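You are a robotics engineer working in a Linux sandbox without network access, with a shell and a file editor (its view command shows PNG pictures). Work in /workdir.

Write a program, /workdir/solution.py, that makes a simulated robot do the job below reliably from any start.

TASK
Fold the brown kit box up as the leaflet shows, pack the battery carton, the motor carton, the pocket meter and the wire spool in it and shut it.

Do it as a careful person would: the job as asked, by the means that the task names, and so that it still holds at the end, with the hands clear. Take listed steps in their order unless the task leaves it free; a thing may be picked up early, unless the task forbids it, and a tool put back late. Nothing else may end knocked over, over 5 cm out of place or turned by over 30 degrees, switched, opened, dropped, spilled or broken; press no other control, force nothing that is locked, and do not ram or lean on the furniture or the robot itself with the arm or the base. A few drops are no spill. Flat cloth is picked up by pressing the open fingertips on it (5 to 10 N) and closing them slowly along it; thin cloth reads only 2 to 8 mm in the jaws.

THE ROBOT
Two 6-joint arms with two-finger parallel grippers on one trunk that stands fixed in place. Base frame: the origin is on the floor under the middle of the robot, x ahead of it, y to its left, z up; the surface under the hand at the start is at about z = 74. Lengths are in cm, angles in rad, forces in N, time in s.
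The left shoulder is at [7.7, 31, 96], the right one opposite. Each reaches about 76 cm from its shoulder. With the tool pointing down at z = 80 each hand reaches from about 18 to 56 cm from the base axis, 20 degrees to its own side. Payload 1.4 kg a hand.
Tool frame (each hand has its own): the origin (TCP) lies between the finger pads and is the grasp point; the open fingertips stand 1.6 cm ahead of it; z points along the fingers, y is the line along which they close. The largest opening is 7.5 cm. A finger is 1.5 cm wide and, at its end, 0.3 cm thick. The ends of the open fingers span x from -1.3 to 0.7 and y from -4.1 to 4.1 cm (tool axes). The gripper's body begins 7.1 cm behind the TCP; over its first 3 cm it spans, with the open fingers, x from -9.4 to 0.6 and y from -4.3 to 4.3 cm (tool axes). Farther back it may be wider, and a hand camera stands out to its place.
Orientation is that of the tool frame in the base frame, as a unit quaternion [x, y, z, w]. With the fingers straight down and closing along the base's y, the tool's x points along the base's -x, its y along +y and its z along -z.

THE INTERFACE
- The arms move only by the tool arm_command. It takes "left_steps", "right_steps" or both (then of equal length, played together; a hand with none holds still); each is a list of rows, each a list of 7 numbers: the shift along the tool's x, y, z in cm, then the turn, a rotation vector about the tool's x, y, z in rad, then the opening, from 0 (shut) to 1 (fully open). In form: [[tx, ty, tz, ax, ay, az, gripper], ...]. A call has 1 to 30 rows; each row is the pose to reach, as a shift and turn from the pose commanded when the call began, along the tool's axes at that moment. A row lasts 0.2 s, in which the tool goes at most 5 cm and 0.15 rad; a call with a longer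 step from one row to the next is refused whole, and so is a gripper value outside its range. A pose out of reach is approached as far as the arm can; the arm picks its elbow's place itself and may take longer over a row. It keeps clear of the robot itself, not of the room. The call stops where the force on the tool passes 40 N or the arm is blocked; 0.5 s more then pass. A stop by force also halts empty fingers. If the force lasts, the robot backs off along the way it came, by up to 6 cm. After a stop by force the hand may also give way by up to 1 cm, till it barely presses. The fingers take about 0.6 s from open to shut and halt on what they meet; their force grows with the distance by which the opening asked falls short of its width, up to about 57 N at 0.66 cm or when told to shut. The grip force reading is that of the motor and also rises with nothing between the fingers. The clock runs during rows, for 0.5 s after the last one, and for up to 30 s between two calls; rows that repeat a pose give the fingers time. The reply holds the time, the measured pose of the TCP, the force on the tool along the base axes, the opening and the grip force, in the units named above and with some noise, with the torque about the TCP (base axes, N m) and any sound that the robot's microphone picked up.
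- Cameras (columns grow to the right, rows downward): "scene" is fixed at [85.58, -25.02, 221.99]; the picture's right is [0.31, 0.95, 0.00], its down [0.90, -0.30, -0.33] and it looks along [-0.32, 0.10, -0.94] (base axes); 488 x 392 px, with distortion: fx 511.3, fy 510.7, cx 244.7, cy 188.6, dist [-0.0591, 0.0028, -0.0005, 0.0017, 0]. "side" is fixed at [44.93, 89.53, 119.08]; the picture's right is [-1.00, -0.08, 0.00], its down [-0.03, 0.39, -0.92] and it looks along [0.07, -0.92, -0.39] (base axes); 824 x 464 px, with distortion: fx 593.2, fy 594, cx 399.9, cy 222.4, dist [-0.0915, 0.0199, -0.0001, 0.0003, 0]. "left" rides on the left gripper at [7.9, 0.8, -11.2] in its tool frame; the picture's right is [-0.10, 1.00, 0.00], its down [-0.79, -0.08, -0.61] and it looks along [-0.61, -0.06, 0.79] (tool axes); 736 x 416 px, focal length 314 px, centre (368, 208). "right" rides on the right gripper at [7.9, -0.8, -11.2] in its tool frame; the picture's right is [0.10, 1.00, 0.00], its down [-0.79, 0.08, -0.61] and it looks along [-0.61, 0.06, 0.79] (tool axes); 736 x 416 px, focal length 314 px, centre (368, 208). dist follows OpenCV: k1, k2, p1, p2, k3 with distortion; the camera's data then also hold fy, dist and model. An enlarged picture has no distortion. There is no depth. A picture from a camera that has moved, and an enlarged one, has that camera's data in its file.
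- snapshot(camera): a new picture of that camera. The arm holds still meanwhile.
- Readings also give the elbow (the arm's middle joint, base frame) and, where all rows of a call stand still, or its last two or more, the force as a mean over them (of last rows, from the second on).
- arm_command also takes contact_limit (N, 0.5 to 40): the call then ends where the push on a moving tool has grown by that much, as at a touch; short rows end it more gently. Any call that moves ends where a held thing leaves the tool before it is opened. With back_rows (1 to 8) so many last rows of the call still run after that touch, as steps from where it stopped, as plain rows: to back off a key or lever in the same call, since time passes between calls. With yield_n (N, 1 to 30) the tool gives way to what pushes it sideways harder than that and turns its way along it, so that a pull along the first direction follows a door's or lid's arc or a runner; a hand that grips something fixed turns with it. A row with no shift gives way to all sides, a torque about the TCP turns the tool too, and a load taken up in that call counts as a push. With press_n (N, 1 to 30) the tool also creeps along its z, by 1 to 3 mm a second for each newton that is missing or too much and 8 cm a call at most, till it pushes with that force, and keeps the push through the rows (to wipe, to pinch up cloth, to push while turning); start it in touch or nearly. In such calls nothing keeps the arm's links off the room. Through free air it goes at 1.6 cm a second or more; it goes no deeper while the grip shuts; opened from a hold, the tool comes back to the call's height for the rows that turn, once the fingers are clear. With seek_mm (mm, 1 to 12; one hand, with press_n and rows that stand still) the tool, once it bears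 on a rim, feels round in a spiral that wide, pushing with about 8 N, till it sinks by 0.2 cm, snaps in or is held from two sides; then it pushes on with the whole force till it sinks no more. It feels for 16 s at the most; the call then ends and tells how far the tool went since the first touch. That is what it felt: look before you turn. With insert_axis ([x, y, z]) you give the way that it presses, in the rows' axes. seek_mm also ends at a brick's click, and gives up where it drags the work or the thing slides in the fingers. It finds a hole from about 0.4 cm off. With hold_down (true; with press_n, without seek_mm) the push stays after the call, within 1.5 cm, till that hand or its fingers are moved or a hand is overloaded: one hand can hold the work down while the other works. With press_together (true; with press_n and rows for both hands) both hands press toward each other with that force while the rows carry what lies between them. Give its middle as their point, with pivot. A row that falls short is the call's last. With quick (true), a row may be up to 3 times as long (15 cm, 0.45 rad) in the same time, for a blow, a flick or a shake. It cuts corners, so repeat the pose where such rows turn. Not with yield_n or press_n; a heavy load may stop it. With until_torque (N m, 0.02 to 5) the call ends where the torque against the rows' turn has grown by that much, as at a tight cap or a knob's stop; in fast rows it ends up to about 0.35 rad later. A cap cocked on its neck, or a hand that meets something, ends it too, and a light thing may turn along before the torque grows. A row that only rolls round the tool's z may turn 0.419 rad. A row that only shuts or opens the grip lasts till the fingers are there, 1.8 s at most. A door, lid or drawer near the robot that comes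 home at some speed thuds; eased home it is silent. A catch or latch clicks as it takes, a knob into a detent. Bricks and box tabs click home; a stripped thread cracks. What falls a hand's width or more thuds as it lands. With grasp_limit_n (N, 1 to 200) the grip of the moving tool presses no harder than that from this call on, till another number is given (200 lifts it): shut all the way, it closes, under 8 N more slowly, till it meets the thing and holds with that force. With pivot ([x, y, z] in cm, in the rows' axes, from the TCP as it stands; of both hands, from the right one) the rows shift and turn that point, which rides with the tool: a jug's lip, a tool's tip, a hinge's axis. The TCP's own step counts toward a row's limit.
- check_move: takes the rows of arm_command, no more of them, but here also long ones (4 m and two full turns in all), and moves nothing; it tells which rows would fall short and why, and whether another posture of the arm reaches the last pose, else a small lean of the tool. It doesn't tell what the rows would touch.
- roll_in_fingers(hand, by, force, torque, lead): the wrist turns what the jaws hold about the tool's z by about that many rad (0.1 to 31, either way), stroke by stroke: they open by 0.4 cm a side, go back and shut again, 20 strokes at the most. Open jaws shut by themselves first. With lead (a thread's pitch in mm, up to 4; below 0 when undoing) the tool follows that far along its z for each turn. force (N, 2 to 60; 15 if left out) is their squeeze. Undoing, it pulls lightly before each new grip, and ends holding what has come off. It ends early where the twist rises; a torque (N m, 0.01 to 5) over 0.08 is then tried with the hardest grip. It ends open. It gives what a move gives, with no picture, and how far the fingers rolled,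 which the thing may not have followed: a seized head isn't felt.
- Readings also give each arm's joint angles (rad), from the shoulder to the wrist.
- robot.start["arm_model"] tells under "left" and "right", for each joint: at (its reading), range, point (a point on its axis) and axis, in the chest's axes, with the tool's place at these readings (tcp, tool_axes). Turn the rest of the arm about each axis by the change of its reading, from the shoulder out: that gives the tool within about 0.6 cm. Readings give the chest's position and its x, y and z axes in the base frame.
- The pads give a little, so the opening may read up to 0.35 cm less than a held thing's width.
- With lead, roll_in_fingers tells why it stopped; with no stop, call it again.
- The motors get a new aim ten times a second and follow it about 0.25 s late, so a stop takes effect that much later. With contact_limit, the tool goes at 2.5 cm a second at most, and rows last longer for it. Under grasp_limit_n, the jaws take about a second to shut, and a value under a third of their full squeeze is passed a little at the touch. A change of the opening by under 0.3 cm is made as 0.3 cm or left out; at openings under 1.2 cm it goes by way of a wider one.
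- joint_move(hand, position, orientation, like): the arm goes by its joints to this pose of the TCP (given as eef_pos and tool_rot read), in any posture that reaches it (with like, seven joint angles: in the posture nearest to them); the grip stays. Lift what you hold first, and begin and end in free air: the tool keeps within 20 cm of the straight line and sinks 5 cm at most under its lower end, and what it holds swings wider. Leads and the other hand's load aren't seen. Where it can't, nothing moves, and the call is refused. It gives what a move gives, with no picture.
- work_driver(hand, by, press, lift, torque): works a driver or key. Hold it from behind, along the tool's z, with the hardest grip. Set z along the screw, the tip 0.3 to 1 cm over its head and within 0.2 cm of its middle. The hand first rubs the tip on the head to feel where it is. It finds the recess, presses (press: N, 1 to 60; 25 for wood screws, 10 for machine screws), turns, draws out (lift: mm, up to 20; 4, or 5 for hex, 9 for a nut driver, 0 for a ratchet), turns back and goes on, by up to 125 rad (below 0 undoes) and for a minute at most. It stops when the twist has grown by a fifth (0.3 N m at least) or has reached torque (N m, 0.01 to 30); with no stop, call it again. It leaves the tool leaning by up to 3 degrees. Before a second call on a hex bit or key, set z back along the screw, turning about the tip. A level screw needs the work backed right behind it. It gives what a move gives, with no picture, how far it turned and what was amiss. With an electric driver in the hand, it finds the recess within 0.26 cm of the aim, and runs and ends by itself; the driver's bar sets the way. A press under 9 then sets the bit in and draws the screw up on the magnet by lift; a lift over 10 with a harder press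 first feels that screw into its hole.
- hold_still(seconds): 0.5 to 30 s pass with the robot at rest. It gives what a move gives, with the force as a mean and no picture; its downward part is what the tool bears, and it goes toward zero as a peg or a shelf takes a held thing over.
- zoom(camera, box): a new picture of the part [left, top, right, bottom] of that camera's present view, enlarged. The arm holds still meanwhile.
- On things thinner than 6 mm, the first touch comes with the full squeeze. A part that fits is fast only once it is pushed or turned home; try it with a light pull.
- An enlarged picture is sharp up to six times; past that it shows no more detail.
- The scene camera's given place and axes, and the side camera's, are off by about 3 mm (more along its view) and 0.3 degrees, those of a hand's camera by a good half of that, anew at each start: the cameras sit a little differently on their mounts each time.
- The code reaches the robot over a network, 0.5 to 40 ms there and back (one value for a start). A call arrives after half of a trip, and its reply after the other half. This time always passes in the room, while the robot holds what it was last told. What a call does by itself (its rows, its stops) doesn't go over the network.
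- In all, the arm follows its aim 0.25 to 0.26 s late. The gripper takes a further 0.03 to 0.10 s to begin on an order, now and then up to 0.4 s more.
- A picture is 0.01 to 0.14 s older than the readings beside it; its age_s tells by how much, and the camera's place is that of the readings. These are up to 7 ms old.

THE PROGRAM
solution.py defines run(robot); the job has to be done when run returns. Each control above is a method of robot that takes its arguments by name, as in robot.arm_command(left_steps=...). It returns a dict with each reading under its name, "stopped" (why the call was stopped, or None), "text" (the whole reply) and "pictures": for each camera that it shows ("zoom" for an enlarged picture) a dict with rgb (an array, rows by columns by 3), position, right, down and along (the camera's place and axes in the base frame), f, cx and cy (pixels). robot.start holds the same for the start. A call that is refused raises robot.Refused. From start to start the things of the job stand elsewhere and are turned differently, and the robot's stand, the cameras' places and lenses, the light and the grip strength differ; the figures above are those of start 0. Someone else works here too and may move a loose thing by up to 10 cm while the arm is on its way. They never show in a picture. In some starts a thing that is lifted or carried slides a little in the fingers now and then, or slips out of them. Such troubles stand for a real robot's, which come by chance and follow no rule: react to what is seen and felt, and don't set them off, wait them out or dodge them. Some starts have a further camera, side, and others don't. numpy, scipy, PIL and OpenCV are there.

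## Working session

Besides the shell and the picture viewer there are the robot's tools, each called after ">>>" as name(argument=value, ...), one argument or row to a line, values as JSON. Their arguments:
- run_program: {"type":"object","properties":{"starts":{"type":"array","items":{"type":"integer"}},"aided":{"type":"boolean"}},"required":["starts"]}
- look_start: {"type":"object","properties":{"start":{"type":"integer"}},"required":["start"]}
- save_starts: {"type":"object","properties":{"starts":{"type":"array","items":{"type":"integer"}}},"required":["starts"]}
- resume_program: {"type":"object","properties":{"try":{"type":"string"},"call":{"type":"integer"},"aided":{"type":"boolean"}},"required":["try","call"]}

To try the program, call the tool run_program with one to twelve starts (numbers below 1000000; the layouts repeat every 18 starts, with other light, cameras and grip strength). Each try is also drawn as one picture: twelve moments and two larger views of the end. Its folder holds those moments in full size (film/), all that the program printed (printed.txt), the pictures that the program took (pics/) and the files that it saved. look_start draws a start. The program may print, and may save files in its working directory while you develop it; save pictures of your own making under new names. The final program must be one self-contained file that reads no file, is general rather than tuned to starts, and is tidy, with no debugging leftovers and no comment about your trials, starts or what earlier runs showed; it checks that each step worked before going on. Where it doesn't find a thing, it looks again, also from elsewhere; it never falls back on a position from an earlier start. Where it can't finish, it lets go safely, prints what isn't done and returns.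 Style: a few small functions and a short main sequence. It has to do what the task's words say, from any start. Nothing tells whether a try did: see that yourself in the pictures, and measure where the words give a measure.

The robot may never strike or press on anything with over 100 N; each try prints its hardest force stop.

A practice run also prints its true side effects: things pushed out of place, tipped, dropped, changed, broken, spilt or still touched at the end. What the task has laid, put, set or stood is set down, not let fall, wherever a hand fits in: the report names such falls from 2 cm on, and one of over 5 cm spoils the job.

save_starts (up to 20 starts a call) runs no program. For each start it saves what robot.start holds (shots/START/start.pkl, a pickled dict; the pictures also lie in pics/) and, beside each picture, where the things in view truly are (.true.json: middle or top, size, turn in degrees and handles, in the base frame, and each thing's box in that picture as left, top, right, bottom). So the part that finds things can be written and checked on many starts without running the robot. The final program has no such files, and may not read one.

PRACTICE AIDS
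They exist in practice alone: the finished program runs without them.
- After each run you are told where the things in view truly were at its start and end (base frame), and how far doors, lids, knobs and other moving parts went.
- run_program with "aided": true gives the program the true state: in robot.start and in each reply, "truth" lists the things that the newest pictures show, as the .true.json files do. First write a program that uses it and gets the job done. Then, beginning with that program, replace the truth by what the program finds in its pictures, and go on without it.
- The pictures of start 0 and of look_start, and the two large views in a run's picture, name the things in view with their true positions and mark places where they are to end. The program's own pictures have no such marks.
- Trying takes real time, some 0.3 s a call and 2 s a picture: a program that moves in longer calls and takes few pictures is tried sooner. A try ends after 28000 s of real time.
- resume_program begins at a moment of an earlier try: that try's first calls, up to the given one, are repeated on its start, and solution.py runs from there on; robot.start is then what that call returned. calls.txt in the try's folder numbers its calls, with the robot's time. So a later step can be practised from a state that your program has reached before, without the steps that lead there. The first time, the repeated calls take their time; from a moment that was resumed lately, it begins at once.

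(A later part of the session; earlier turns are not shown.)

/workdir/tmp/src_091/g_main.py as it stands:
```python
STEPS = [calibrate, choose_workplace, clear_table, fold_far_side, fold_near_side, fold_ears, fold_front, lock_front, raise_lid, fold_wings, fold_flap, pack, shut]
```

```bash
cd /workdir; cat src/b_see.py src/c_cal.py
```

```text
# ---------------------------------------------------------------- cameras

def project(camera, points):
    d = np.asarray(points) - camera['position']
    depth = np.maximum(d @ camera['along'], 1e-3)
    x, y = d @ camera['right'] / depth, d @ camera['down'] / depth
    if 'dist' in camera:
        k1, k2, p1, p2, k3 = camera['dist']
        r2 = np.minimum(x * x + y * y, 2)
        k = 1 + k1 * r2 + k2 * r2 ** 2 + k3 * r2 ** 3
        x, y = x * k + 2 * p1 * x * y + p2 * (r2 + 2 * x * x), y * k + p1 * (r2 + 2 * y * y) + 2 * p2 * x * y
    return np.stack([camera['cx'] + camera['f'] * x, camera['cy'] + camera.get('fy', camera['f']) * y], -1)


def moved_camera(camera, R, shift):
    return {**camera, 'position': R @ camera['position'] + shift, **{k: R @ camera[k] for k in ('right', 'down', 'along')}}


def hand_camera(arm, q, picture):
    """The picture, with its camera where it truly was."""
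    (p0, R0), (p, R), mount = arm.nominal(q)[:2], arm.actual(q)[:2], arm.errors[3]
    Q = R @ turn(mount[:3], 0.2) @ R0.T
    return moved_camera(picture, Q, p + R @ (R0.T @ (picture['position'] - p0) + 0.2 * mount[3:]) - Q @ picture['position'])


def sample(image, pixels):
    """The image's values at the pixels, NaN outside it."""
    flat = pixels.astype(np.float32).reshape(-1, pixels.shape[-2], 2)
    values = cv2.remap(image, flat, None, cv2.INTER_LINEAR, borderValue=(np.nan,) * 4)
    return values.reshape(pixels.shape[:-1] + image.shape[2:])


def table_grid(centre, radius, step, z=0):
    ticks = np.arange(-round(radius / step), round(radius / step) + 1) * step
    x, y = np.meshgrid(centre[0] + ticks, centre[1] + ticks)
    return np.stack([x, y, 0 * x + TABLE_Z + z], -1)


def smoothed(picture):
    return cv2.GaussianBlur(picture['rgb'].astype(np.float32), (0, 0), 0.8)


# ---------------------------------------------------------------- finding the card by its outline

HALF_BLANK = [(3.02, 19.27), (3.2, 19.58), (6.33, 19.58), (6.5, 19.27), (8.08, 19.27), (8.38, 14.08), (8.77, 14.08),
              (8.96, 14.82), (12.23, 14.82), (13.24, 12.88), (13.24, 8.92), (13.44, 8.92), (13.44, -8.92),
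              (13.24, -8.92), (13.24, -12.38), (12.23, -14.35), (8.96, -14.35), (8.27, -14.04), (8.27, -14.62),
              (8.9, -14.75), (10.0, -15.4), (10.75, -16.3), (12.2, -18.98), (12.2, -29.06), (8.27, -30.58),
              (8.27, -31.3), (7.67, -31.3), (6.54, -35.25)]
BLANK = np.array(HALF_BLANK + [(-x, y) for x, y in HALF_BLANK[::-1]])


def outline(corners, height, keep=lambda x, y: True):
    """Rows of (point, direction, outward normal) along a clockwise outline."""
    rows = []
    for a, b in zip(corners, np.roll(corners, -1, 0)):
        d = (b - a) / length(b - a)
        if length(b - a) > 1.2:
            rows += [((*a + t * d, height), (*d, 0), (-d[1], d[0], 0))
                     for t in np.arange(0.4, length(b - a) - 0.3, 0.4) if keep(*a + t * d)]
    return np.array(rows)


FLAT = outline(BLANK, 0.28, lambda x, y: not (7.5 < abs(x) < 9.5 and 13.5 < abs(y) < 15.5))
ENDS = outline(BLANK, 0.28, lambda x, y: y < -15 or y > 15.5)
LID = outline(BLANK, 0.28, lambda x, y: y < -15)
RIM = np.array([(-8.79, 9.29), (8.79, 9.29), (8.79, -9.35), (-8.79, -9.35)])
TRAY = outline(RIM, 5.0, lambda x, y: y > -8)
BACK = outline(RIM, 5.0, lambda x, y: y < -9.3)


def placed(edges, frame, camera):
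    """The outline in the base frame; of a face that is turned to the camera, it is the foot that shows."""
    edges = edges @ frame.R.T
    edges[:, 0] += frame.origin
    facing = ((camera['position'] - edges[:, 0]) * edges[:, 2]).sum(1) > 0
    edges[facing, 0, 2] = TABLE_Z
    return edges


def brownness(picture):
    rgb = smoothed(picture)
    return np.where(rgb[..., 0] > 35, (rgb[..., 0] - rgb[..., 2]) / (rgb[..., 0] + rgb[..., 2] + 20), np.nan)


def search_outline(picture, edges, guess, radius, yaws):
    """The frame, to about 0.5 cm, at which the outline best follows the picture's brown edges."""
    step, reach = 0.5, 76
    grid = table_grid(guess.origin, radius + reach * step, step)
    brown = sample(brownness(picture), project(picture, grid))
    slope = np.nan_to_num(np.stack(np.gradient(brown)[::-1], -1))
    slope = cv2.GaussianBlur(slope / np.maximum(1, length(slope) / 0.06)[..., None], (0, 0), 1.3)
    best = -np.inf, guess
    for yaw in guess.yaw + yaws:
        points, _, normals = placed(edges, Frame(guess.x, guess.y, yaw), picture).transpose(1, 0, 2)
        rays = points - picture['position']
        cells = ((points + rays * (TABLE_Z - points[:, 2:]) / rays[:, 2:] - guess.origin) / step).round().astype(int)
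        pattern = np.zeros((2 * reach + 1, 2 * reach + 1, 2), np.float32)
        np.add.at(pattern, (cells[:, 1] + reach, cells[:, 0] + reach), -normals[:, :2])
        _, score, _, (i, j) = cv2.minMaxLoc(cv2.matchTemplate(slope, pattern, cv2.TM_CCORR))
        if score > best[0]:
            best = score, Frame(*grid[j + reach, i + reach, :2], yaw)
    return best[1]


def find_edges(brown, camera, edges, span):
    """Pixels within `span` of the outline where brown ends, the normals there, and which were found."""
    points, along, outward = edges.transpose(1, 0, 2)
    pixels = project(camera, points)
    normals = (project(camera, points + 0.05 * along) - pixels)[:, ::-1] * (1, -1)
    normals *= np.sign(((project(camera, points + 0.05 * outward) - pixels) * normals).sum(1))[:, None]
    normals /= length(normals)[:, None] + 1e-12
    ticks = np.arange(-span - 4, span + 4.1, 0.5)
    profile = sample(brown, pixels[:, None] + ticks[:, None] * normals[:, None])
    drop = np.nan_to_num(profile[:, 4:-12] - profile[:, 12:-4])
    row, near = np.arange(len(pixels))[:, None], drop.argmax(1)[:, None] + np.arange(4, 13)
    weight = np.nan_to_num(profile[row, near - 1] - profile[row, near + 1]).clip(0) ** 2
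    offset = (weight * ticks[near]).sum(1) / (weight.sum(1) + 1e-9)
    return pixels + offset[:, None] * normals, normals, drop.max(1) > 0.08


def fit_outline(picture, model, size, spans):
    """Fit `model`, which maps `size` numbers of about unit spread to a camera and an outline.

    Returns the numbers, the share of the outline that was seen, and the (points, pixels, normals) of it.
    """
    brown, x = brownness(picture), np.zeros(size)
    for span in spans:
        pixels, normals, found = find_edges(brown, *model(x), span)

        def misses(x):
            camera, edges = model(x)
            return np.r_[((project(camera, edges[:, 0]) - pixels) * normals).sum(1)[found], x * span / 10]
        x = least_squares(misses, x, loss='cauchy', f_scale=span / 5, x_scale=1.0, diff_step=None).x
    found[found] = abs(misses(x)[:-size]) < 1.2
    return x, found.mean(), (model(x)[1][found, 0], pixels[found], normals[found])


def fit_frame(picture, edges, guess, radius=14, yaws=np.arange(-30, 31, 2)):
    """The frame of the outline in a picture, and the share of the outline that was seen."""
    rough = search_outline(picture, edges, guess, radius, yaws)
    x, share, _ = fit_outline(picture, lambda x: (picture, placed(edges, rough.shifted(*x), picture)), 3, (8, 4, 3))
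    return rough.shifted(*x), share


def find_box(bot, edges):
    """Look for the box from above, and if that fails with either hand; it becomes the present frame."""
    middle = edges[:, 0].mean(0)
    for source in ('scene', 'wide', 'right', 'left'):
        if source == 'scene':
            picture = bot.scene_picture(bot.box.world(middle), length(edges[:, 0] - middle).max() + 3)
        elif source == 'wide':
            bot.park()
            picture = bot.scene_picture(bot.box.world(middle), 45)
        else:
            picture = look_down(bot, source, bot.box.world(middle), 30)
            bot.park(source)
        frame, share = fit_frame(picture, edges, bot.box)
        if share > 0.45:
            bot.frame = bot.box = frame
            return frame
    raise Trouble('the box is not to be seen')


def look_down(bot, hand, spot, distance):
    """A picture of a spot on the table, from as steeply above as the hand's camera gets."""
    arm, frame, bot.frame = bot.arms[hand], bot.frame, TABLE
    heading = bearing(*(spot - arm.points[0])[1::-1])
    for lean in (10, 0, -10, -20, -30):
        R = rz(heading) @ ry(lean) @ DOWN
        goal = Goal(spot - TABLE.origin - R @ (np.array([-0.4, 0, 0.92]) * distance), R, OPEN, point=(7.9, 0, -11.2))
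        if bot.reaches(hand, goal):
            break
    bot.rise(hand, 8)
    bot.swing(hand, goal.about(np.array(TIP)), 5)
    bot.frame = frame
    return bot.hand_picture(hand)


# ---------------------------------------------------------------- calibration against the flat blank

def camera_model(picture, frame, degrees, cm):
    """For fit_outline: the blank lies still and the camera turns and shifts."""
    edges = placed(FLAT, frame, picture)

    def model(x):
        R = turn(x[:3], degrees)
        return moved_camera(picture, R, picture['position'] - R @ picture['position'] + x[3:] * cm), edges
    return model


def find_blank(bot):
    """Find the flat blank, wherever it lies, and correct the scene camera's pose by its known size."""
    bot.box, _ = fit_frame(bot.scene_picture(TABLE.world((42, -15, 0)), 60), FLAT, Frame(42, -10, 0), 32, np.arange(-60, 61, 2))
    find_box(bot, FLAT)
    bot.scene_error = np.eye(3), np.zeros(3)
    picture = bot.scene_picture(bot.box.world((0, -8, 0)), 31)
    x, _, _ = fit_outline(picture, camera_model(picture, bot.box, 0.1, 0.2), 6, (4, 3))
    R = turn(x[:3], 0.1)
    bot.scene_error = R, picture['position'] - R @ picture['position'] + x[3:] * 0.2


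def in_free_air(hull, far):
    """Clear of the table and what lies on it, of the robot's front, and of what stands beyond x = far."""
    x, height = hull[:, 0], hull[:, 2] - TABLE_Z
    return height.min() > 6 and ((x > 21) | (height > 20)).all() and (x < far + 0.4 * height).all()


def viewpoints(bot, hand, count):
    """Varied poses over the working area from which the hand's camera sees much of the blank."""
    arm, random, start = bot.arms[hand], np.random.default_rng(1), bot.robot.start
    points = bot.box.world(FLAT[:, 0])
    far, side = max(points[:, 0].max(), 47), 1 if hand == 'left' else -1
    height, width = start['pictures'][hand]['rgb'].shape[:2]
    for _ in range(6000):
        R = turn([*random.uniform(-0.8, 0.8, 2), 0]) @ rz(random.uniform(-110, 110) - 30 * side) @ DOWN
        goal = Goal(random.uniform((26, side * 12 - 26, TABLE_Z + 7), (50, side * 12 + 20, TABLE_Z + 18)), R, OPEN)
        Q = R @ arm.tool.T
        camera = moved_camera(start['pictures'][hand], Q, goal.p - R @ TIP - Q @ arm.tcp)
        pixels = project(camera, points)
        seen = (pixels > 10).all(1) & (pixels < (width - 10, 0.7 * height)).all(1)
        seen &= length(points - camera['position']) < 2.2 * (camera['position'][2] - TABLE_Z)
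        q = arm.posture(goal, 0.12) if seen.mean() > 0.45 else None
        if q is not None and all(in_free_air(arm.hull(s), far) for s in np.linspace(arm.q, q, 8)[1:]):
            yield goal.by(0, 0, -TABLE_Z)
            count -= 1
            if not count:
                return


def fit_arm(arm, views):
    def misses(errors):
        arm.errors = errors.reshape(4, 6)
        each = [((project(hand_camera(arm, q, picture), points) - pixels) * normals).sum(1)
                for q, picture, (points, pixels, normals) in views]
        return np.concatenate([*each, errors * np.repeat((0.4, 1.2, 1.0, 1.2), 6)])
    arm.errors = least_squares(misses, arm.errors.ravel(), loss='soft_l1', f_scale=1.5, ftol=1e-4).x.reshape(4, 6)


def calibrate_arm(bot, hand):
    """The motors' readings are degrees off: learn where the hand truly is from its camera's views of the blank."""
    arm, views, bot.frame = bot.arms[hand], [], TABLE
    for goal in viewpoints(bot, hand, 16):
        bot.swing(hand, goal)
        bot.wait(0.7)
        q, raw = bot.joints(hand), bot.robot.snapshot(camera=hand)['pictures'][hand]
        picture = hand_camera(arm, q, raw)
        if len(views) < 3:
            seen = search_outline(picture, FLAT, bot.box, 7, np.arange(-12, 13, 2))
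            R = bot.box.R @ seen.R.T
            picture = moved_camera(picture, R, bot.box.origin - R @ seen.origin)
        _, share, edges = fit_outline(picture, camera_model(picture, bot.box, 3, 1.5), 6, (16, 8, 4, 3))
        if share > 0.3:
            views.append((q, raw, edges))
            if len(views) in (1, 2, 3, 5, 8):
                fit_arm(arm, views)
    bot.park(hand)
    if len(views) < 8:
        raise Trouble(f'the {hand} camera does not see the blank')
    fit_arm(arm, views)


def calibrate(bot):
    """Park both hands, find the blank and calibrate each arm; again if the blank was moved meanwhile."""
    for hand, arm in bot.arms.items():
        place = TABLE.world(PARK[hand]) - DOWN @ TIP
        bot.reading = bot.robot.joint_move(hand=hand, position=place.tolist(), orientation=[0, 1, 0, 0])
        arm.goal = Goal(place, DOWN, OPEN, point=(0, 0, 0))
        arm.q = arm.sent = arm.solve(arm.goal, bot.joints(hand))
    find_blank(bot)
    for hand in bot.arms:
        for _ in range(3):
            before = bot.box
            try:
                calibrate_arm(bot, hand)
            except Trouble:
                bot.park(hand)
            else:
                if find_box(bot, FLAT).near(before, 0.15, 0.3):
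                    break
            find_box(bot, FLAT)
        else:
            raise Trouble(f'the {hand} arm could not be calibrated')
```

```bash
cd /workdir; cat src/d_items.py src/g_main.py
```

```text
# ---------------------------------------------------------------- finding the things to pack

SIZES = {'battery carton': (5.9, 5.2, 1.6), 'motor carton': (5.5, 3.2, 2.2),
         'pocket meter': (6.2, 3.4, 2.0), 'wire spool': (4.2, 4.2, 2.1)}
HUES = {'battery carton': 277, 'motor carton': 222, 'pocket meter': 0, 'wire spool': 130}
CARD_HUE = 32
RING = np.array([(cos(a), sin(a)) for a in range(0, 360, 10)])
CELL = 0.125
ROBOT_FRONT = 18.0
FINGER = [(0.7, 0.3, 1.8), (-1.3, 0.3, 1.8), (0.7, 1.4, -2.2), (-3.5, 1.4, -2.2)]     # its outer side, from its pad


@dataclass
class Item:
    name: str
    size: tuple
    frame: Frame

    def round(self):
        return self.name == 'wire spool' and self.size[0] == self.size[1]

    def corners(self):
        base = RING if self.round() else [(1, 1), (-1, 1), (-1, -1), (1, -1)]
        return self.frame.world([(x / 2, y / 2, z) for x, y in base for z in (0, 1)] * np.array(self.size))

    def distance(self, points):
        """From the item's footprint, seen from above."""
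        return length((abs(self.frame.local(points)[..., :2]) - np.array(self.size[:2]) / 2).clip(0))


def top_view(picture, centre, radius):
    """The table seen from above: its points, colours relative to the bare table, and their slopes."""
    grid = table_grid(centre, radius, CELL, 1)
    view = sample(smoothed(picture), project(picture, grid)) + 15
    seen = ~np.isnan(view[..., 0])
    if seen.mean() < 0.05:
        raise Trouble('the place is out of the picture')
    light = view[seen & (view.sum(-1) >= np.median(view[seen].sum(-1)))]
    grey = light[light[:, 2] / light[:, 0] >= np.median(light[:, 2] / light[:, 0])]
    view /= np.median(grey, 0)
    slopes = np.nan_to_num(np.gradient(np.log(view), axis=(1, 0)))
    return grid, cv2.cvtColor(np.nan_to_num(view), cv2.COLOR_RGB2HSV), slopes


def has_hue(hsv, hue):
    return (abs((hsv[..., 0] - hue + 180) % 360 - 180) < 24) & (hsv[..., 1] > 0.09) & (hsv[..., 2] > 0.15)


def silhouette(item, eye, z):
    """Points round the item as seen from `eye` against the level z, and the outward bearing at each."""
    rays = item.corners() - eye
    hull = cv2.convexHull((eye + rays * (z - eye[2]) / rays[:, 2:])[:, :2].astype(np.float32))[:, 0]
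    sides = np.roll(hull, -1, 0) - hull
    ends = np.cumsum(length(sides))
    way = np.linspace(0, ends[-1], 60, endpoint=False)
    k = np.searchsorted(ends, way)
    return hull[k] + sides[k] * (1 - (ends[k] - way) / length(sides[k]))[:, None], bearing(-sides[k, 0], sides[k, 1])


def match_items(grid, hsv, slopes, coloured, eye):
    """(score, item) of each kind of item near the middle of a patch: an edge all round it, and bare table beyond."""
    middle = len(grid) // 2
    busy = np.maximum(coloured, np.tanh(np.hypot(*slopes).max(-1) / 0.08))
    scores = []
    for c, s in RING:
        edge = (abs(c * slopes[0] + s * slopes[1]) - abs(c * slopes[1] - s * slopes[0])).max(-1)
        scores.append(np.tanh(edge.clip(0) / 0.04) - np.roll(busy, (-round(4.5 * s), -round(4.5 * c)), (0, 1)))
    windows = np.lib.stride_tricks.sliding_window_view(np.array(scores), (33, 33), (1, 2))
    for name, (a, b, c) in SIZES.items():
        best = -np.inf, None
        for size, unusual in (((a, b, c), 0), ((a, c, b), 0.15)):
            for yaw in range(0, 180, 4):
                points, out = silhouette(Item(name, size, Frame(*grid[middle, middle, :2], yaw)), eye, grid[0, 0, 2])
                i, j = (((points - grid[0, 0, :2]) / CELL).round().astype(int) - 16).clip(0, windows.shape[1] - 1).T
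                total = windows[(out / 10).round().astype(int) % 36, j, i].mean(0) - unusual
                if total.max() > best[0]:
                    j, i = np.array(np.unravel_index(total.argmax(), total.shape)) + middle - 16
                    best = total.max(), Item(name, size, Frame(*grid[j, i, :2], yaw))
        score, item = best
        inside = hsv[item.distance(grid) == 0]
        shares = {other: min(has_hue(inside, hue).mean(), 0.25) for other, hue in HUES.items()}
        if hsv[item.distance(grid) < 0.6, 2].all() and has_hue(inside, CARD_HUE).mean() < 0.6:
            yield score + shares.pop(name) - max(shares.values()), item


def spot_items(picture, centre, radius):
    """The items in a picture, by name: told by their shape and, unless glare hides it, by their colour."""
    half, matches, found = 64, [], {}
    grid, hsv, slopes = top_view(picture, centre, radius + half * CELL)
    masks = np.array([has_hue(hsv, hue) for hue in HUES.values()] + [hsv[..., 2] > 1.2], np.float32)
    peaks = {(round(radius / CELL),) * 2}
    for mask in masks if radius else ():
        heat = cv2.GaussianBlur(mask, (0, 0), 1.4 / CELL)[half:-half, half:-half]
        tops = np.argwhere((heat > 0.1) & (heat == cv2.dilate(heat, np.ones((31, 31)))))
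        peaks.update(sorted(map(tuple, tops), key=lambda top: -heat[top])[:3])
    for j, i in peaks:
        patch = np.s_[..., j:j + 2 * half + 1, i:i + 2 * half + 1]
        matches += match_items(grid[patch[1:]], hsv[patch[1:]], slopes[(*patch, slice(None))], masks[:-1][patch].max(0),
                               picture['position'])
    for score, item in sorted(matches, key=lambda match: -match[0]):
        if score > 0.45 and item.name not in found and all(o.distance(item.frame.origin) > 0.5 for o in found.values()):
            found[item.name] = item
    return found


def find_items(bot, names):
    """Look for the items from above, then more widely, then with the left hand's camera."""
    bot.park()
    bot.frame = TABLE
    missing, middle = set(names), TABLE.world((46, 18, 0))
    for spot, radius in ((None, 28), (None, 45), ((32, 12), 20), ((52, 0), 20), ((55, 28), 20), ((30, 38), 20)):
        centre = middle if spot is None else TABLE.world((*spot, 0))
        picture = bot.scene_picture(centre, radius) if spot is None else look_down(bot, 'left', centre, 32)
        found = spot_items(picture, centre, radius)
        bot.items.update({name: found[name] for name in found if spot is None or name in missing})
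        missing -= set(found)
        if not missing:
            return
    raise Trouble(f'the {" and the ".join(sorted(missing))} could not be found')


def bare_table(bot):
    """A function that gives, for points of the table, how far it is bare all round them (the items apart)."""
    centre = TABLE.world((42, 0, 0))
    grid, hsv, slopes = top_view(bot.scene_picture(centre, 44), centre, 50)
    steep = np.hypot(*cv2.GaussianBlur(np.concatenate(slopes), (0, 0), 2).reshape(slopes.shape)).max(-1)
    taken = (steep > 0.015) | (hsv[..., 1] > 0.2) | (hsv[..., 2] < 0.45)
    for item in bot.items.values():
        taken &= item.distance(grid) > 2
    room = cv2.distanceTransform((~taken).astype(np.uint8), cv2.DIST_L2, 5) * CELL
    return lambda points: np.nan_to_num(sample(room, (np.atleast_2d(points)[:, :2] - grid[0, 0, :2]) / CELL))


# ---------------------------------------------------------------- moving the things to pack

def item_grip(place, tilt, gap, height=0):
    """The jaws round an item that lies at `place`, closing along that frame's y."""
    return Goal((place.x, place.y, 1.15 + height), place.R @ ry(tilt) @ DOWN, gap, point=(0, 0, 1))


def fits(bot, item, grip, height):
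    """Can the left hand come down to this grip from that height, clear of the table, the walls and the other items?"""
    hull = np.r_[HULL[:2] * (1, (grip.gap + 1) / 8, 1), HULL[2:]]
    hull = TABLE.world(grip.p + (hull - grip.point) @ grip.R.T)
    low, room = hull[:, 2] < TABLE_Z + 3.3, np.where(np.arange(len(hull)) < 2, 0.7, 3.5)
    if bot.walls_up:
        fingers = [(x, side * (grip.gap / 2 + y), z) for x, y, z in FINGER for side in (1, -1)]
        out = abs(bot.box.local(TABLE.world(grip.p + (fingers - grip.point) @ grip.R.T))[:, :2]).max(1)
        if out.max() > 8.3 and out.min() < 9.6:
            return False
    return (hull[2:, 2].min() > TABLE_Z + 0.9 and hull[:, 0].min() > ROBOT_FRONT
            and all((other.distance(hull) > room)[low].all() for other in bot.items.values() if other.name != item.name)
            and bot.reaches('left', grip, grip.by(0, 0, height), elbow=0.75))


def plan_move(bot, item, places, steepest, height):
    """The most upright grip that suits both the item and one of the places: (from, to, tilt, width)."""
    sides = [(turn, item.size[0]) for turn in range(0, 360, 20)] if item.round() else [
        (0, item.size[1]), (180, item.size[1]), (90, item.size[0]), (270, item.size[0])]
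    sides.sort(key=lambda side: (side[1], -cos(item.frame.yaw + side[0] + 20)))
    for tilt in (0, -10, 10, -20, 20, -28, -35, -41, -46, -50):
        for turn, width in sides if abs(tilt) <= steepest else ():
            start = item.frame.shifted(0, 0, turn)
            if fits(bot, item, item_grip(start, tilt, min(OPEN, width + 2.4)), 5):
                for end in places:
                    if fits(bot, item, item_grip(end, tilt, width + 1.2), height):
                        return start, end, tilt, width
    return None


def move_one(bot, names, places, steepest, height):
    """Move the first of the items that can be moved to a free one of the places."""
    for name in names:
        others = [other for other in bot.items.values() if other.name != name]
        free = [place for place in places if all(other.distance(place.origin) > 3.3 for other in others)]
        if plan_move(bot, bot.items[name], free, steepest, height):
            return move_item(bot, name, free, steepest, height)
    raise Trouble(f'there is no way to move the {" or the ".join(names)}')


def move_item(bot, name, places, steepest, height):
    """Pick an item up, looking at it again from close by, and set it down at one of the places."""
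    for _ in range(4):
        item = bot.items[name]
        plan = plan_move(bot, item, places, steepest, height)
        if plan is None:
            raise Trouble(f'there is no way to move the {name}')
        start, end, tilt, width = plan
        wide = item_grip(start, tilt, min(OPEN, width + 2.4))
        bot.hop('left', wide.but(p=wide.p - 4 * wide.R[:, 2] + 2.5 * Z, gap=OPEN), 7.5)
        seen = spot_items(bot.hand_picture('left'), item.frame.origin, 0).get(name)
        if seen is None:
            find_items(bot, [name])
            continue
        bot.items[name] = seen
        if length(seen.frame.origin - item.frame.origin) < 1.5:
            break
    else:
        raise Trouble(f'the {name} does not lie still')
    start, end, tilt, width = plan_move(bot, seen, places, steepest, height) or plan
    grasp(bot, name, item_grip(start, tilt, min(OPEN, width + 2.4)), width)
    carry(bot, name, item_grip(end, tilt, 0), width, height)
    bot.items[name] = Item(name, seen.size, end.shifted(0, 0, seen.frame.yaw - start.yaw))


def grasp(bot, name, wide, width):
    bot.hop('left', wide.by(0, 0, 2.8), 3.9)
    bot.settle('left')
    bot.move('left', wide, speed=5)
    if bot.where('left')[2] > wide.p[2] + 0.8:
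        raise Trouble(f'a finger came down on the {name}')
    bot.take('left', wide.but(gap=0), f'the {name}', (width - 0.7, width + 0.4), grip=22, hold=6)


def carry(bot, name, end, width, height):
    """Carry the held item low over the table, at `height` only over the box's wall, and set it down."""
    def go(goals, speed):
        bot.move('left', goals, speed=speed)
        bot.check('left', f'the {name}', (width - 1, OPEN))
    here = bot.goal('left').by(0, 0, 3)
    go(here, 6)
    if height > 3:
        way = np.linspace(here.p, end.p + 3 * Z, 40)
        outside = way[abs(bot.box.local(TABLE.world(way))[:, :2]).max(1) > 15]
        edge = end.but(p=outside[-1]) if len(outside) else here
        go([edge, edge.by(0, 0, height - 3)], 12)
    go(end.by(0, 0, height), 12)
    go([end.by(0, 0, 0.6), end.by(0, 0, 0.3 * (height > 3), F=-2 * Z)], 6)
    bot.move('left', bot.goal('left').but(gap=width + 1.2, F=-Z), hold=2)
    bot.move('left', end.by(0, 0, max(height, 4), gap=width + 1.2), speed=8)
# ---------------------------------------------------------------- the job

STEPS = [(calibrate, 'find the blank'),
         (choose_workplace, 'find the things to pack'),
         (clear_table, 'make room'),
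         (fold_far_side, 'fold the far side'),
         (fold_near_side, 'fold the near side'),
         (crease_near_side, 'crease the near side'),
         (fold_ears, 'fold the ears'),
         (fold_front, 'fold the front wall'),
         (lock_front, 'lock the front wall'),
         (raise_lid, 'raise the back wall and the lid'),
         (fold_wings, 'fold the wings'),
         (fold_flap, 'fold the flap'),
         (pack, 'pack the things'),
         (shut, 'shut the lid')]


def attempt(bot, step, *args):
    """Do a step. Where it goes wrong, let go and begin it anew."""
    for _ in range(4):
        try:
            return step(bot, *args)
        except (Trouble, bot.robot.Refused) as trouble:
            print(f'{step.__name__}: {trouble}')
            bot.let_go('right')
            bot.let_go('left')
    raise GivenUp


def run(robot):
    bot = Bot(robot)
    for done, (step, _) in enumerate(STEPS):
        try:
            attempt(bot, step)
        except GivenUp:
            print('Not done:', '; '.join(what for _, what in STEPS[done:]))
            return
    print('The box is folded, packed and shut.')
```

```bash
cd /workdir; cat src/f_lid.py; cat dev/h.py; cat B V
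```

```text
# ---------------------------------------------------------------- the back wall and the lid

CLAMP = Goal((0, 8.8, 0.9), DOWN)
HELD = CLAMP.but(F=-10 * Z, M=100 * X)
PACKING_PLACE = Frame(39, 6, 0)
FRONT_WALL = (0.6, 1.2)         # its least and greatest thickness


def back(angle):
    """The direction that rises from -y by that angle."""
    return up(180 - angle)


def on_lid(wall, lid, way, off=0):
    """The point `way` along the lid and `off` outside it, for these angles of the back wall and of the lid on it."""
    return (0, -9.15, 0.14) + 4.8 * back(wall) + way * back(wall + lid) + off * back(wall + lid - 90)


def clamp(bot, higher=0):
    """The left hand takes the tray by its doubled front wall."""
    bot.hop('left', CLAMP.by(0, 0, higher, gap=3.4), 6.5)
    bot.take('left', CLAMP.by(0, 0, higher), 'the front wall', FRONT_WALL)


def carry_tray(bot, place, higher=0):
    """The left hand sets the tray down at another place and keeps hold of it."""
    if bot.goal('left').gap > 0 or bot.gap('left') < FRONT_WALL[0]:
        look(bot, TRAY)
        clamp(bot, higher)
    held = bot.goal('left').slack()
    bot.move('left', held.by(0, 0, 0.4))
    bot.frame = bot.box = place
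    bot.move('left', [held.by(0, 0, 0.4), held, HELD.but(p=held.p)], speed=10, spin=29, hold=1)
    bot.check('left', 'the front wall', FRONT_WALL)


def unclamp(bot):
    held = bot.goal('left').slack()
    bot.move('left', [held, held.but(gap=3), held.but(gap=3).above(7)])


def push_lid(bot, goals):
    """The right hand pushes from behind while the left one bears the tray down and holds against it."""
    bot.move('right', goals, bot.goal('left').but(F=-14 * Z - goals[-1].F[1] * Y, M=140 * X), speed=8)


def raise_lid(bot):
    """Lift the tray to get a finger under the lid's end, then draw the lid and the back wall up past upright."""
    def behind(slope, push=1.5):
        wall = np.interp(slope, (0, 45, 110), (0, 28, 90))
        point = on_lid(wall, slope - wall, 18.6, 0.35 + 3.3 * sin(max(0, 49 - slope)))
        return Goal(point, rz(slope / 6 - 30) @ rx(58) @ DOWN, F=push * (back(slope + 90) + back(slope)))
    look_at_workplace(bot, TRAY)
    clamp(bot)
    under = Goal((0, -33, 0.4), rz(-30) @ rx(58) @ DOWN)
    bot.hop('right', under.by(0, -5, 0.7))
    bot.move('left', CLAMP.by(0, 0, 3.5, R=rx(-4) @ DOWN), speed=5, hold=1)
    bot.move('right', under, speed=6)
    bot.move('left', [CLAMP, HELD], speed=5)
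    for slopes in ((15, 25, 35, 45), (55, 65, 75, 85), (95, 105, 114, 122)):
        push_lid(bot, [behind(slope) for slope in slopes])
    bot.wait(3)
    bot.move('right', [behind(slope, 0) for slope in range(112, 41, -14)] + [behind(42, 0).by(0, -4, 3)], HELD, speed=12)
    bot.lid = find_lid(bot)
    if sum(bot.lid) < 39:
        raise Trouble('the lid did not stay up')


def find_lid(bot):
    """The angles of the back wall and of the lid on it, from the slope at which the lid's outline fits best."""
    def share(wall, lid):
        edges = (LID - np.outer((1, 0, 0), on_lid(0, 0, 0))) @ rx(wall + lid)
        edges[:, 0] += on_lid(wall, lid, 0)
        edges = edges @ bot.box.R.T
        edges[:, 0] += bot.box.origin
        pixels, _, found = find_edges(brown, picture, edges, 6)
        return (found / (1 + (length(pixels - project(picture, edges[:, 0])) / 3) ** 2)).mean()
    bot.park('right')
    picture = bot.scene_picture(bot.box.world((0, -22, 8)), 19)
    brown = brownness(picture)
    return max(((min(slope, 37), max(0, slope - 37)) for slope in range(70)), key=lambda angles: share(*angles))


def jaws_along(point, z, x, gap, moment, away):
    """The fingertips `away` short of a point, with these axes of the tool."""
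    return Goal(point - away * z, np.array([x, np.cross(z, x), z]).T, gap, M=moment)


def fold_wing(bot, sx):
    """Take a wing of the lid from the lid's end and twist it in, far past square."""
    carry_tray(bot, Frame(40, 1, -28) if sx > 0 else Frame(43, 10, -6))
    wall, lid = bot.lid
    along, inward, first = back(wall + lid), back(wall + lid + 90), 0 if sx > 0 else 30

    def wing(angle, gap=0, moment=0, away=0):
        out = sx * cos(angle) * X + sin(angle) * inward
        return jaws_along(on_lid(wall, lid, 13.5) + sx * 8.23 * X + 2.5 * out, -cos(15) * along - sin(15) * out,
                          sin(15) * along - cos(15) * out, gap, moment * np.cross(sx * X, inward), away)
    before = wing(first, 7, away=3.8)
    way_in = [before.by(*-5 * inward)] if sx > 0 else [wing(angle, 4, away=5.5).by(*inward) for angle in (80, 50)]
    bot.move('right', way_in + [before, wing(first, 7)])
    bot.take('right', [wing(first, 1.5), wing(first)], 'a wing')
    for angles in ((30, 45, 60, 75, 90), (105, 120, 135, 152)):
        bot.move('right', [wing(angle, 0, 35) for angle in angles])
    bot.wait(3)
    bot.move('right', [wing(135, 0, 25), wing(115, 0, 10), wing(95)])
    bot.check('right', 'a wing')
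    bot.move('right', wing(92, 2.5), hold=2)
    bot.move('right', wing(92, 2.5, away=5.5))


def fold_wings(bot):
    for sx in (1, -1):
        attempt(bot, fold_wing, sx)


def fold_flap(bot):
    """Twist the lid's flap just past square: it springs back far enough to wedge the lid shut later."""
    carry_tray(bot, PACKING_PLACE)
    wall, lid = bot.lid

    def flap(angle, gap=0, moment=0, away=0):
        sag = min(angle / 10, 10) * (moment > 0)
        out = back(wall + lid - 2 * sag + angle)
        return jaws_along(on_lid(wall - sag, lid - sag, 17.35) + 1.3 * out, sin(30) * X - cos(30) * out,
                          -cos(30) * X - sin(30) * out, gap, -moment * X, away)
    bot.move('right', [flap(0, 5, away=5).by(*3 * back(wall + lid + 90)), flap(0, 5, away=5), flap(0, 5)])
    bot.take('right', flap(0), 'the flap')
    for angles in ((10, 20, 30), (45, 60, 75), (90, 105, 120)):
        bot.move('right', [flap(angle, 0, 35) for angle in angles])
    bot.wait(3)
    bot.move('right', [flap(100, 0, 20), flap(80, 0, 10), flap(65)])
    bot.check('right', 'the flap')
    bot.move('right', flap(60, 3), hold=2)
    bot.move('right', flap(60, 3, away=4.5))
    unclamp(bot)


# ---------------------------------------------------------------- packing and shutting

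SLOTS = [(3.4, -3.2), (-3.4, -3.2), (3.4, 3.3), (-3.4, 3.3)]


def pack(bot):
    """Put each thing at a free place in the tray, till all are seen to lie there, clear of the walls."""
    todo = list(SIZES)
    for _ in range(9):
        if not look(bot, TRAY).near(PACKING_PLACE, 3, 10):
            carry_tray(bot, PACKING_PLACE, 2.1)
            unclamp(bot)
            continue
        find_items(bot, todo)
        places = [bot.box.shifted(*slot) for slot in SLOTS]
        out = {name: abs(bot.box.local(bot.items[name].corners())[:, :2]).max() for name in SIZES}
        if max(out.values()) < 7.9:
            return
        todo = [name for name in SIZES if out[name] >= 7.9 or all(bot.items[name].distance(p.origin) for p in places)]
        move_one(bot, sorted(todo, key=lambda name: out[name] > 9), places, 20, 6.3)
    raise Trouble('not all the things could be packed')


def over_hinge(lid, press, brace):
    """The right hand's open jaws: one fingertip braces the upright back wall, the other presses on the lid."""
    foot = np.array([0, -9.29, 4])
    span, F = on_lid(90, lid, 6.3, 0.2) - foot, press * back(180 + lid)
    return Goal(foot - X, rx(bearing(span[2], span[1])) @ DOWN, length(span), F + brace * Y, np.cross(span, F),
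                (0.1, -length(span) / 2, 1.8))


def bring_lid_over(bot):
    """Push the back wall upright and the lid over the tray, which the left hand keeps from sliding away."""
    def behind(wall, push):
        return Goal(on_lid(wall, 0, -0.95, 0.14) - X, rx(np.interp(wall, (40, 90), (65, 76))) @ DOWN, 0,
                    push * back(wall + 90), point=(0.1, 0, 1.8))

    def stop(lean, gap, push):
        return Goal((0, 9.3, 3), rx(-lean) @ DOWN, gap, -push * Y, point=(0.1, gap / 2, 1.8))
    carry_tray(bot, Frame(41, 0, -12), 2.1)
    bot.hop('right', behind(37, 0).by(0, -20, 1))
    bot.move('right', behind(37, 0).by(0, -2, 0))
    push_lid(bot, [behind(wall, wall / 12) for wall in (37, 50, 63, 76, 90)])
    push_lid(bot, [over_hinge(15, 0, 7), over_hinge(24, 2, 5)])
    bot.move('left', [stop(0, 0.9, 5), stop(0, 3.3, 5), stop(60, 3.3, 5)], speed=4)
    bot.move('right', [over_hinge(lid, 3, 3) for lid in (32, 40, 48, 56, 62)], stop(60, 3.3, 5), speed=4, spin=17, hold=1)
    bot.move('left', [stop(60, 3.3, 0).by(0, 1, 0), stop(60, 2, 0).by(0, 5, 1.5)], over_hinge(62, 3, 1), speed=5)


def tuck_flap(bot):
    """A fingertip of the left hand bends the flap in and goes down with it till its edge is behind the front wall."""
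    def on_flap(lid, flap, push, off=0.14):
        point = on_lid(90, lid, 17.35) + 2.3 * up(90 - lid - flap) + off * up(180 - lid - flap)
        return Goal(point, rx(-40) @ DOWN, 0, -push * up(10), point=(0.1, -0.3, 1.8))
    bot.move('right', over_hinge(71, 4, 1), spin=17, hold=1)
    bot.move('left', on_flap(71, 68, 0).by(0, 3, 0))
    bot.move('left', on_flap(71, 68, 1), speed=3)
    bot.move('left', [on_flap(71, 80, 4), on_flap(71, 95, 7)], over_hinge(71, 9, 2), speed=2, hold=1)
    bot.move('left', on_flap(72, 110, 9), over_hinge(72, 12, 3), speed=2, hold=1)
    bot.move('left', on_flap(79, 106, 9), over_hinge(79, 14, 3), speed=2, spin=10, hold=1)
    bot.move('left', [on_flap(79, 106, 0).by(0, 1, 0), on_flap(79, 106, 0).by(0, 4, 1)], over_hinge(82, 10, 1), speed=3)
    bot.move('right', over_hinge(89, 12, 2), spin=10, hold=1)


def press_lid(bot):
    top = Goal((0, 8.2, 5.1), rx(-10) @ DOWN, 1.6)
    bot.hop('left', top.by(0, 0, 2), 8)
    bot.move('left', [top, top.but(F=-12 * Z)], speed=4, hold=3)
    bot.wait(5)
    bot.move('right', over_hinge(88, 0, 0).by(0, -6, 6), [top, top.by(0, 5, 6)])
    bot.wait(3)


def shut(bot):
    bring_lid_over(bot)
    tuck_flap(bot)
    press_lid(bot)
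    box = look(bot, TRAY)
    picture = bot.scene_picture(box.origin, 16)
    if find_edges(brownness(picture), picture, placed(BACK, box, picture), 6)[2].mean() < 0.6:
        raise Trouble('the lid did not stay shut')


# ================================================================ dev harness
import pickle, sys, time, traceback
np.set_printoptions(precision=2, suppress=True, linewidth=200)
LOG = None
def say(*a): print(*a, file=LOG, flush=True)
class Rec:
    def __init__(s, robot, start, n, W=(0, (0, 0, 0))):
        s.r, s.start, s.n, s.Refused, s.T, s.seen, s.now, s.W = robot, start, n, robot.Refused, {}, {}, {}, W
        s.note(robot.start)
    def note(s, r):
        if r.get('truth'):
            s.now = {t['name'].replace('brown kit box ', '').replace('brown kit ', ''): t for t in map(s.mine, r['truth'])}; s.T.update(s.now)
        s.time = r.get('time_s', 0)
    def mine(s, t):
        t = dict(t)
        for k in ('centre', 'pivot'):
            if k in t: t[k] = rz(s.W[0]) @ t[k] + s.W[1]
        if 'yaw' in t: t['yaw'] += s.W[0]
        return t
    def align(s, box):
        t = s.T['box']; v = np.array(t['centre']) - s.T['lid flap']['pivot']; a = box.yaw - bearing(-v[0], v[1])
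        s.W = a, (box.origin - rz(a) @ t['centre']) * (1, 1, 0); s.T = {n: s.mine(t) for n, t in s.T.items()}; s.seen = {}; say('world offset', box.origin - t['centre'], '%.2f' % a)
    def __getattr__(s, name):
        def f(**k):
            s.n += 1; r = getattr(s.r, name)(**k); s.note(r)
            ex = [l[:150] for l in r['text'].split('\n') if l and not l.startswith(('left_', 'right_', 'time_s', 'chest', 'left joints', 'right joints', 'stops so far'))] if name == 'arm_command' else []
            if ex or r.get('stopped'): say('#%d !!' % s.n, ex, r.get('stopped'))
            return r
        return f
def caller():
    f = [x for x in traceback.extract_stack() if x.name not in ('play', 'move', 'swing', 'hop', 'rise', 'caller', 'report', '_play', '_wait', 'wait', 'halted', 'settle', '_scene', '_hand', 'keep', 'park', 'take', 'attempt')]
    return '%s.%s:%d' % (f[-2].name[:9], f[-1].name[:12], f[-1].lineno)
def true_box(bot):
    t = bot.robot.T['box']; return Frame(*t['centre'][:2], t['yaw'] % 360 - 180)
def report(bot, hands, tag=''):
    R = bot.robot; T = R.now; o = '#%d %s %s' % (R.n, caller(), tag)
    N = {n: t['now'] for n, t in T.items() if 'now' in t and abs(t['now'] - R.seen.get(n, 0)) > 1.9}; R.seen.update(N)
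    o += ' '.join('%s=%.0f' % (''.join(w[0] for w in n.split()).upper() + ('g' if 'wing' in n else ''), v) for n, v in sorted(N.items()))
    if 'box' in T:
        t = T['box']; d = bot.box.local(np.array(t['centre'])) - (0, 0, .1); dy = true_box(bot).yaw - bot.box.yaw
        if 'lid' in T and T['lid']['pivot'][2] > 74.3:
            v = true_box(bot).local(np.array(T['lid']['pivot'])); o += ' b~%.0f' % bearing(v[2] - d[2] - .14, -v[1] - 9.15)
        if abs(d).max() > .17 or abs(dy) > 1.2 or t['tilt']: o += ' B%.1f,%.1f,%.1f y%.0f t%s' % (*d, dy, t['tilt'])
    for n, t in T.items():
        if n.split()[-1] in ('carton', 'meter', 'spool'):
            c = np.r_[t['centre'], t['tilt'] / 10]
            if n in R.seen and length(c - R.seen[n]) > .25: o += ' %s@%.1f,%.1f,%.1f y%.0f t%s' % (n[:4], *bot.frame.local(c[:3]), t['yaw'], t['tilt']); R.seen[n] = c
            R.seen.setdefault(n, c)
    for h in hands:
        w = bot.where(h); o += ' |%s g%.2f %.1f,%.1f,%.1f e%.1f,%.1f,%.1f F%.0f,%.0f,%.0f' % (h[0], bot.gap(h), *w, *(w - bot.goal(h).p), *np.array(bot.reading[h + '_contact_force']) @ bot.frame.R)
    say(o.replace('-0.0', '0').replace('0.0,', '0,').replace('-0,', '0,') if 0 else o.replace('-0.0', '0.0'))
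_P, _W, _S, _H = Bot.play, Bot.wait, Bot.scene_picture, Bot.hand_picture
def _play(bot, paths, grip=None):
    try: return _P(bot, paths, grip)
    finally: report(bot, paths)
def _wait(bot, s): _W(bot, s); report(bot, [], 'wait ')
PICS = []
def keep(bot, pic, kind):
    PICS.append(dict(kind=kind, n=bot.robot.n, tag=caller(), stage=bot.robot.stage, box=(bot.box.x, bot.box.y, bot.box.yaw), truth=dict(bot.robot.T), fresh=list(bot.robot.now),
                     cam={k: v for k, v in pic.items() if k != 'rgb'}, png=cv2.imencode('.png', pic['rgb'])[1]))
    return pic
def _scene(bot, *a): return keep(bot, _S(bot, *a), 'scene')
def _hand(bot, h): return keep(bot, _H(bot, h), h)
Bot.play, Bot.wait, Bot.scene_picture, Bot.hand_picture = _play, _wait, _scene, _hand
def print(*a, **k):
    if k: return __builtins__['print'](*a, **k) if isinstance(__builtins__, dict) else __builtins__.print(*a, **k)
    say('== !', *a, [f.lineno for f in traceback.extract_tb(sys.exc_info()[2])][1:] if sys.exc_info()[2] else '')
_FL = find_lid
def find_lid(bot):
    r = _FL(bot); say('== lid', r); return r
def freeze(v):
    if isinstance(v, dict): return {k: freeze(x) for k, x in v.items()}
    if type(v).__name__ in ('Arm', 'Frame', 'Goal', 'Item'): return ('!', type(v).__name__, freeze(vars(v)))
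    return v
def thaw(v):
    if isinstance(v, dict): return {k: thaw(x) for k, x in v.items()}
    if isinstance(v, tuple) and len(v) == 3 and isinstance(v[0], str) and v[0] == '!':
        o = object.__new__(globals()[v[1]]); vars(o).update(thaw(v[2])); return o
    return v
def run(robot):
    global LOG
    LOG = open('log.txt', 'w'); saved, first = {}, 0; names = [s.__name__ for s, _ in STEPS]
    if RESUME:
        import glob
        key = lambda r: np.array(r['right_eef_pos'] + r['left_eef_pos'])
        old = min((o for t in RESUME[0].split(',') for f in glob.glob('/workdir/runs/%s_*/stages.pkl' % t) for o in [pickle.load(open(f, 'rb'))] if RESUME[1] in o),
                  key=lambda o: length(key(o[RESUME[1]]['state']['reading']) - key(robot.start)) + abs(o[RESUME[1]]['state']['reading']['time_s'] - robot.start['time_s']))
        first = names.index(RESUME[1]); o = old[RESUME[1]]; saved = old
        R = Rec(robot, old['start'], o['n'], o['W']); R.T = {**o['T'], **R.T}; bot = Bot(R); vars(bot).update(thaw(o['state']))
    else:
        R = Rec(robot, robot.start, 0); bot = Bot(R); saved['start'] = {k: v for k, v in robot.start.items() if k != 'pictures'}
        saved['start']['pictures'] = {k: dict(v) for k, v in robot.start['pictures'].items()}
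    try:
        for step, _ in STEPS[first:]:
            R.stage = step.__name__
            state = freeze({k: v for k, v in vars(bot).items() if k != 'robot'}); state['reading'] = {k: v for k, v in bot.reading.items() if k != 'pictures'}
            saved[R.stage] = pickle.loads(pickle.dumps(dict(n=R.n, T=R.T, W=R.W, state=state)))
            say('== %s call %d t=%.0f' % (R.stage, R.n, R.time))
            if R.stage == STOP: break
            attempt(bot, step)
            if R.stage == 'calibrate' and R.T: R.align(bot.box); [say(h, a.errors.round(1).tolist()) for h, a in bot.arms.items()]
        else: say('== DONE call %d t=%.0f' % (R.n, R.time))
    except Exception as e:
        say('== FAIL', R.stage, repr(e), '' if isinstance(e, GivenUp) else traceback.format_exc()[-700:], [(f.name, f.lineno) for f in traceback.extract_tb(e.__traceback__)][1:])
    finally:
        say('== END', ' '.join('%s=%.0f' % (''.join(w[0] for w in n.split()).upper() + ('g' if 'wing' in n else ''), t['now']) for n, t in sorted(R.T.items()) if 'now' in t))
        pickle.dump(saved, open('stages.pkl', 'wb')); pickle.dump(PICS, open('pics.pkl', 'wb'))
#!/bin/bash
# B final | B [STOP [TRIES STAGE]]  (X=extra file)
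cd /workdir
python3 - "$@" <<'PY'
import sys,glob,os
a=sys.argv[1:]
s='\n\n\n'.join(open(f).read().strip('\n') for f in sorted(glob.glob('src/*.py')))+'\n'
open('dev/lib.py','w').write(s)
if a[:1]!=['final']:
    s+='\nSTOP=%r\nRESUME=%r\n'%(a[0] if a else None,tuple(a[1:3]) or None)+open('dev/h.py').read()
    if os.environ.get('X'): s+=open('dev/'+os.environ['X']+'.py').read()
open('solution.py','w').write(s)
if len(a)>2:
    import pickle
    for t in a[1].split(','):
        for f in glob.glob('runs/%s_*/stages.pkl'%t): print(f.split('/')[1],pickle.load(open(f,'rb')).get(a[2],{}).get('n'))
PY
python3 -c "import runpy;runpy.run_path('/workdir/solution.py')"; python3 -m pyflakes solution.py 2>/dev/null | head
#!/bin/bash
# V RUN [grep pattern] [width] [tail]
for d in /workdir/runs/$1*; do echo "--- $(basename $d)"; grep -E "${2:-==|!!}" $d/log.txt | grep -v "^left\|^right\|^world" | sed -E "s/^(#[0-9]+) [a-z_<>]+\./\1 /; s/(!! ).*\] stopped in/\1/; s/; the commanded.*//; s/-0([, ])/0\1/g" | cut -c1-${3:-170} | tail -${4:-40}; done
```

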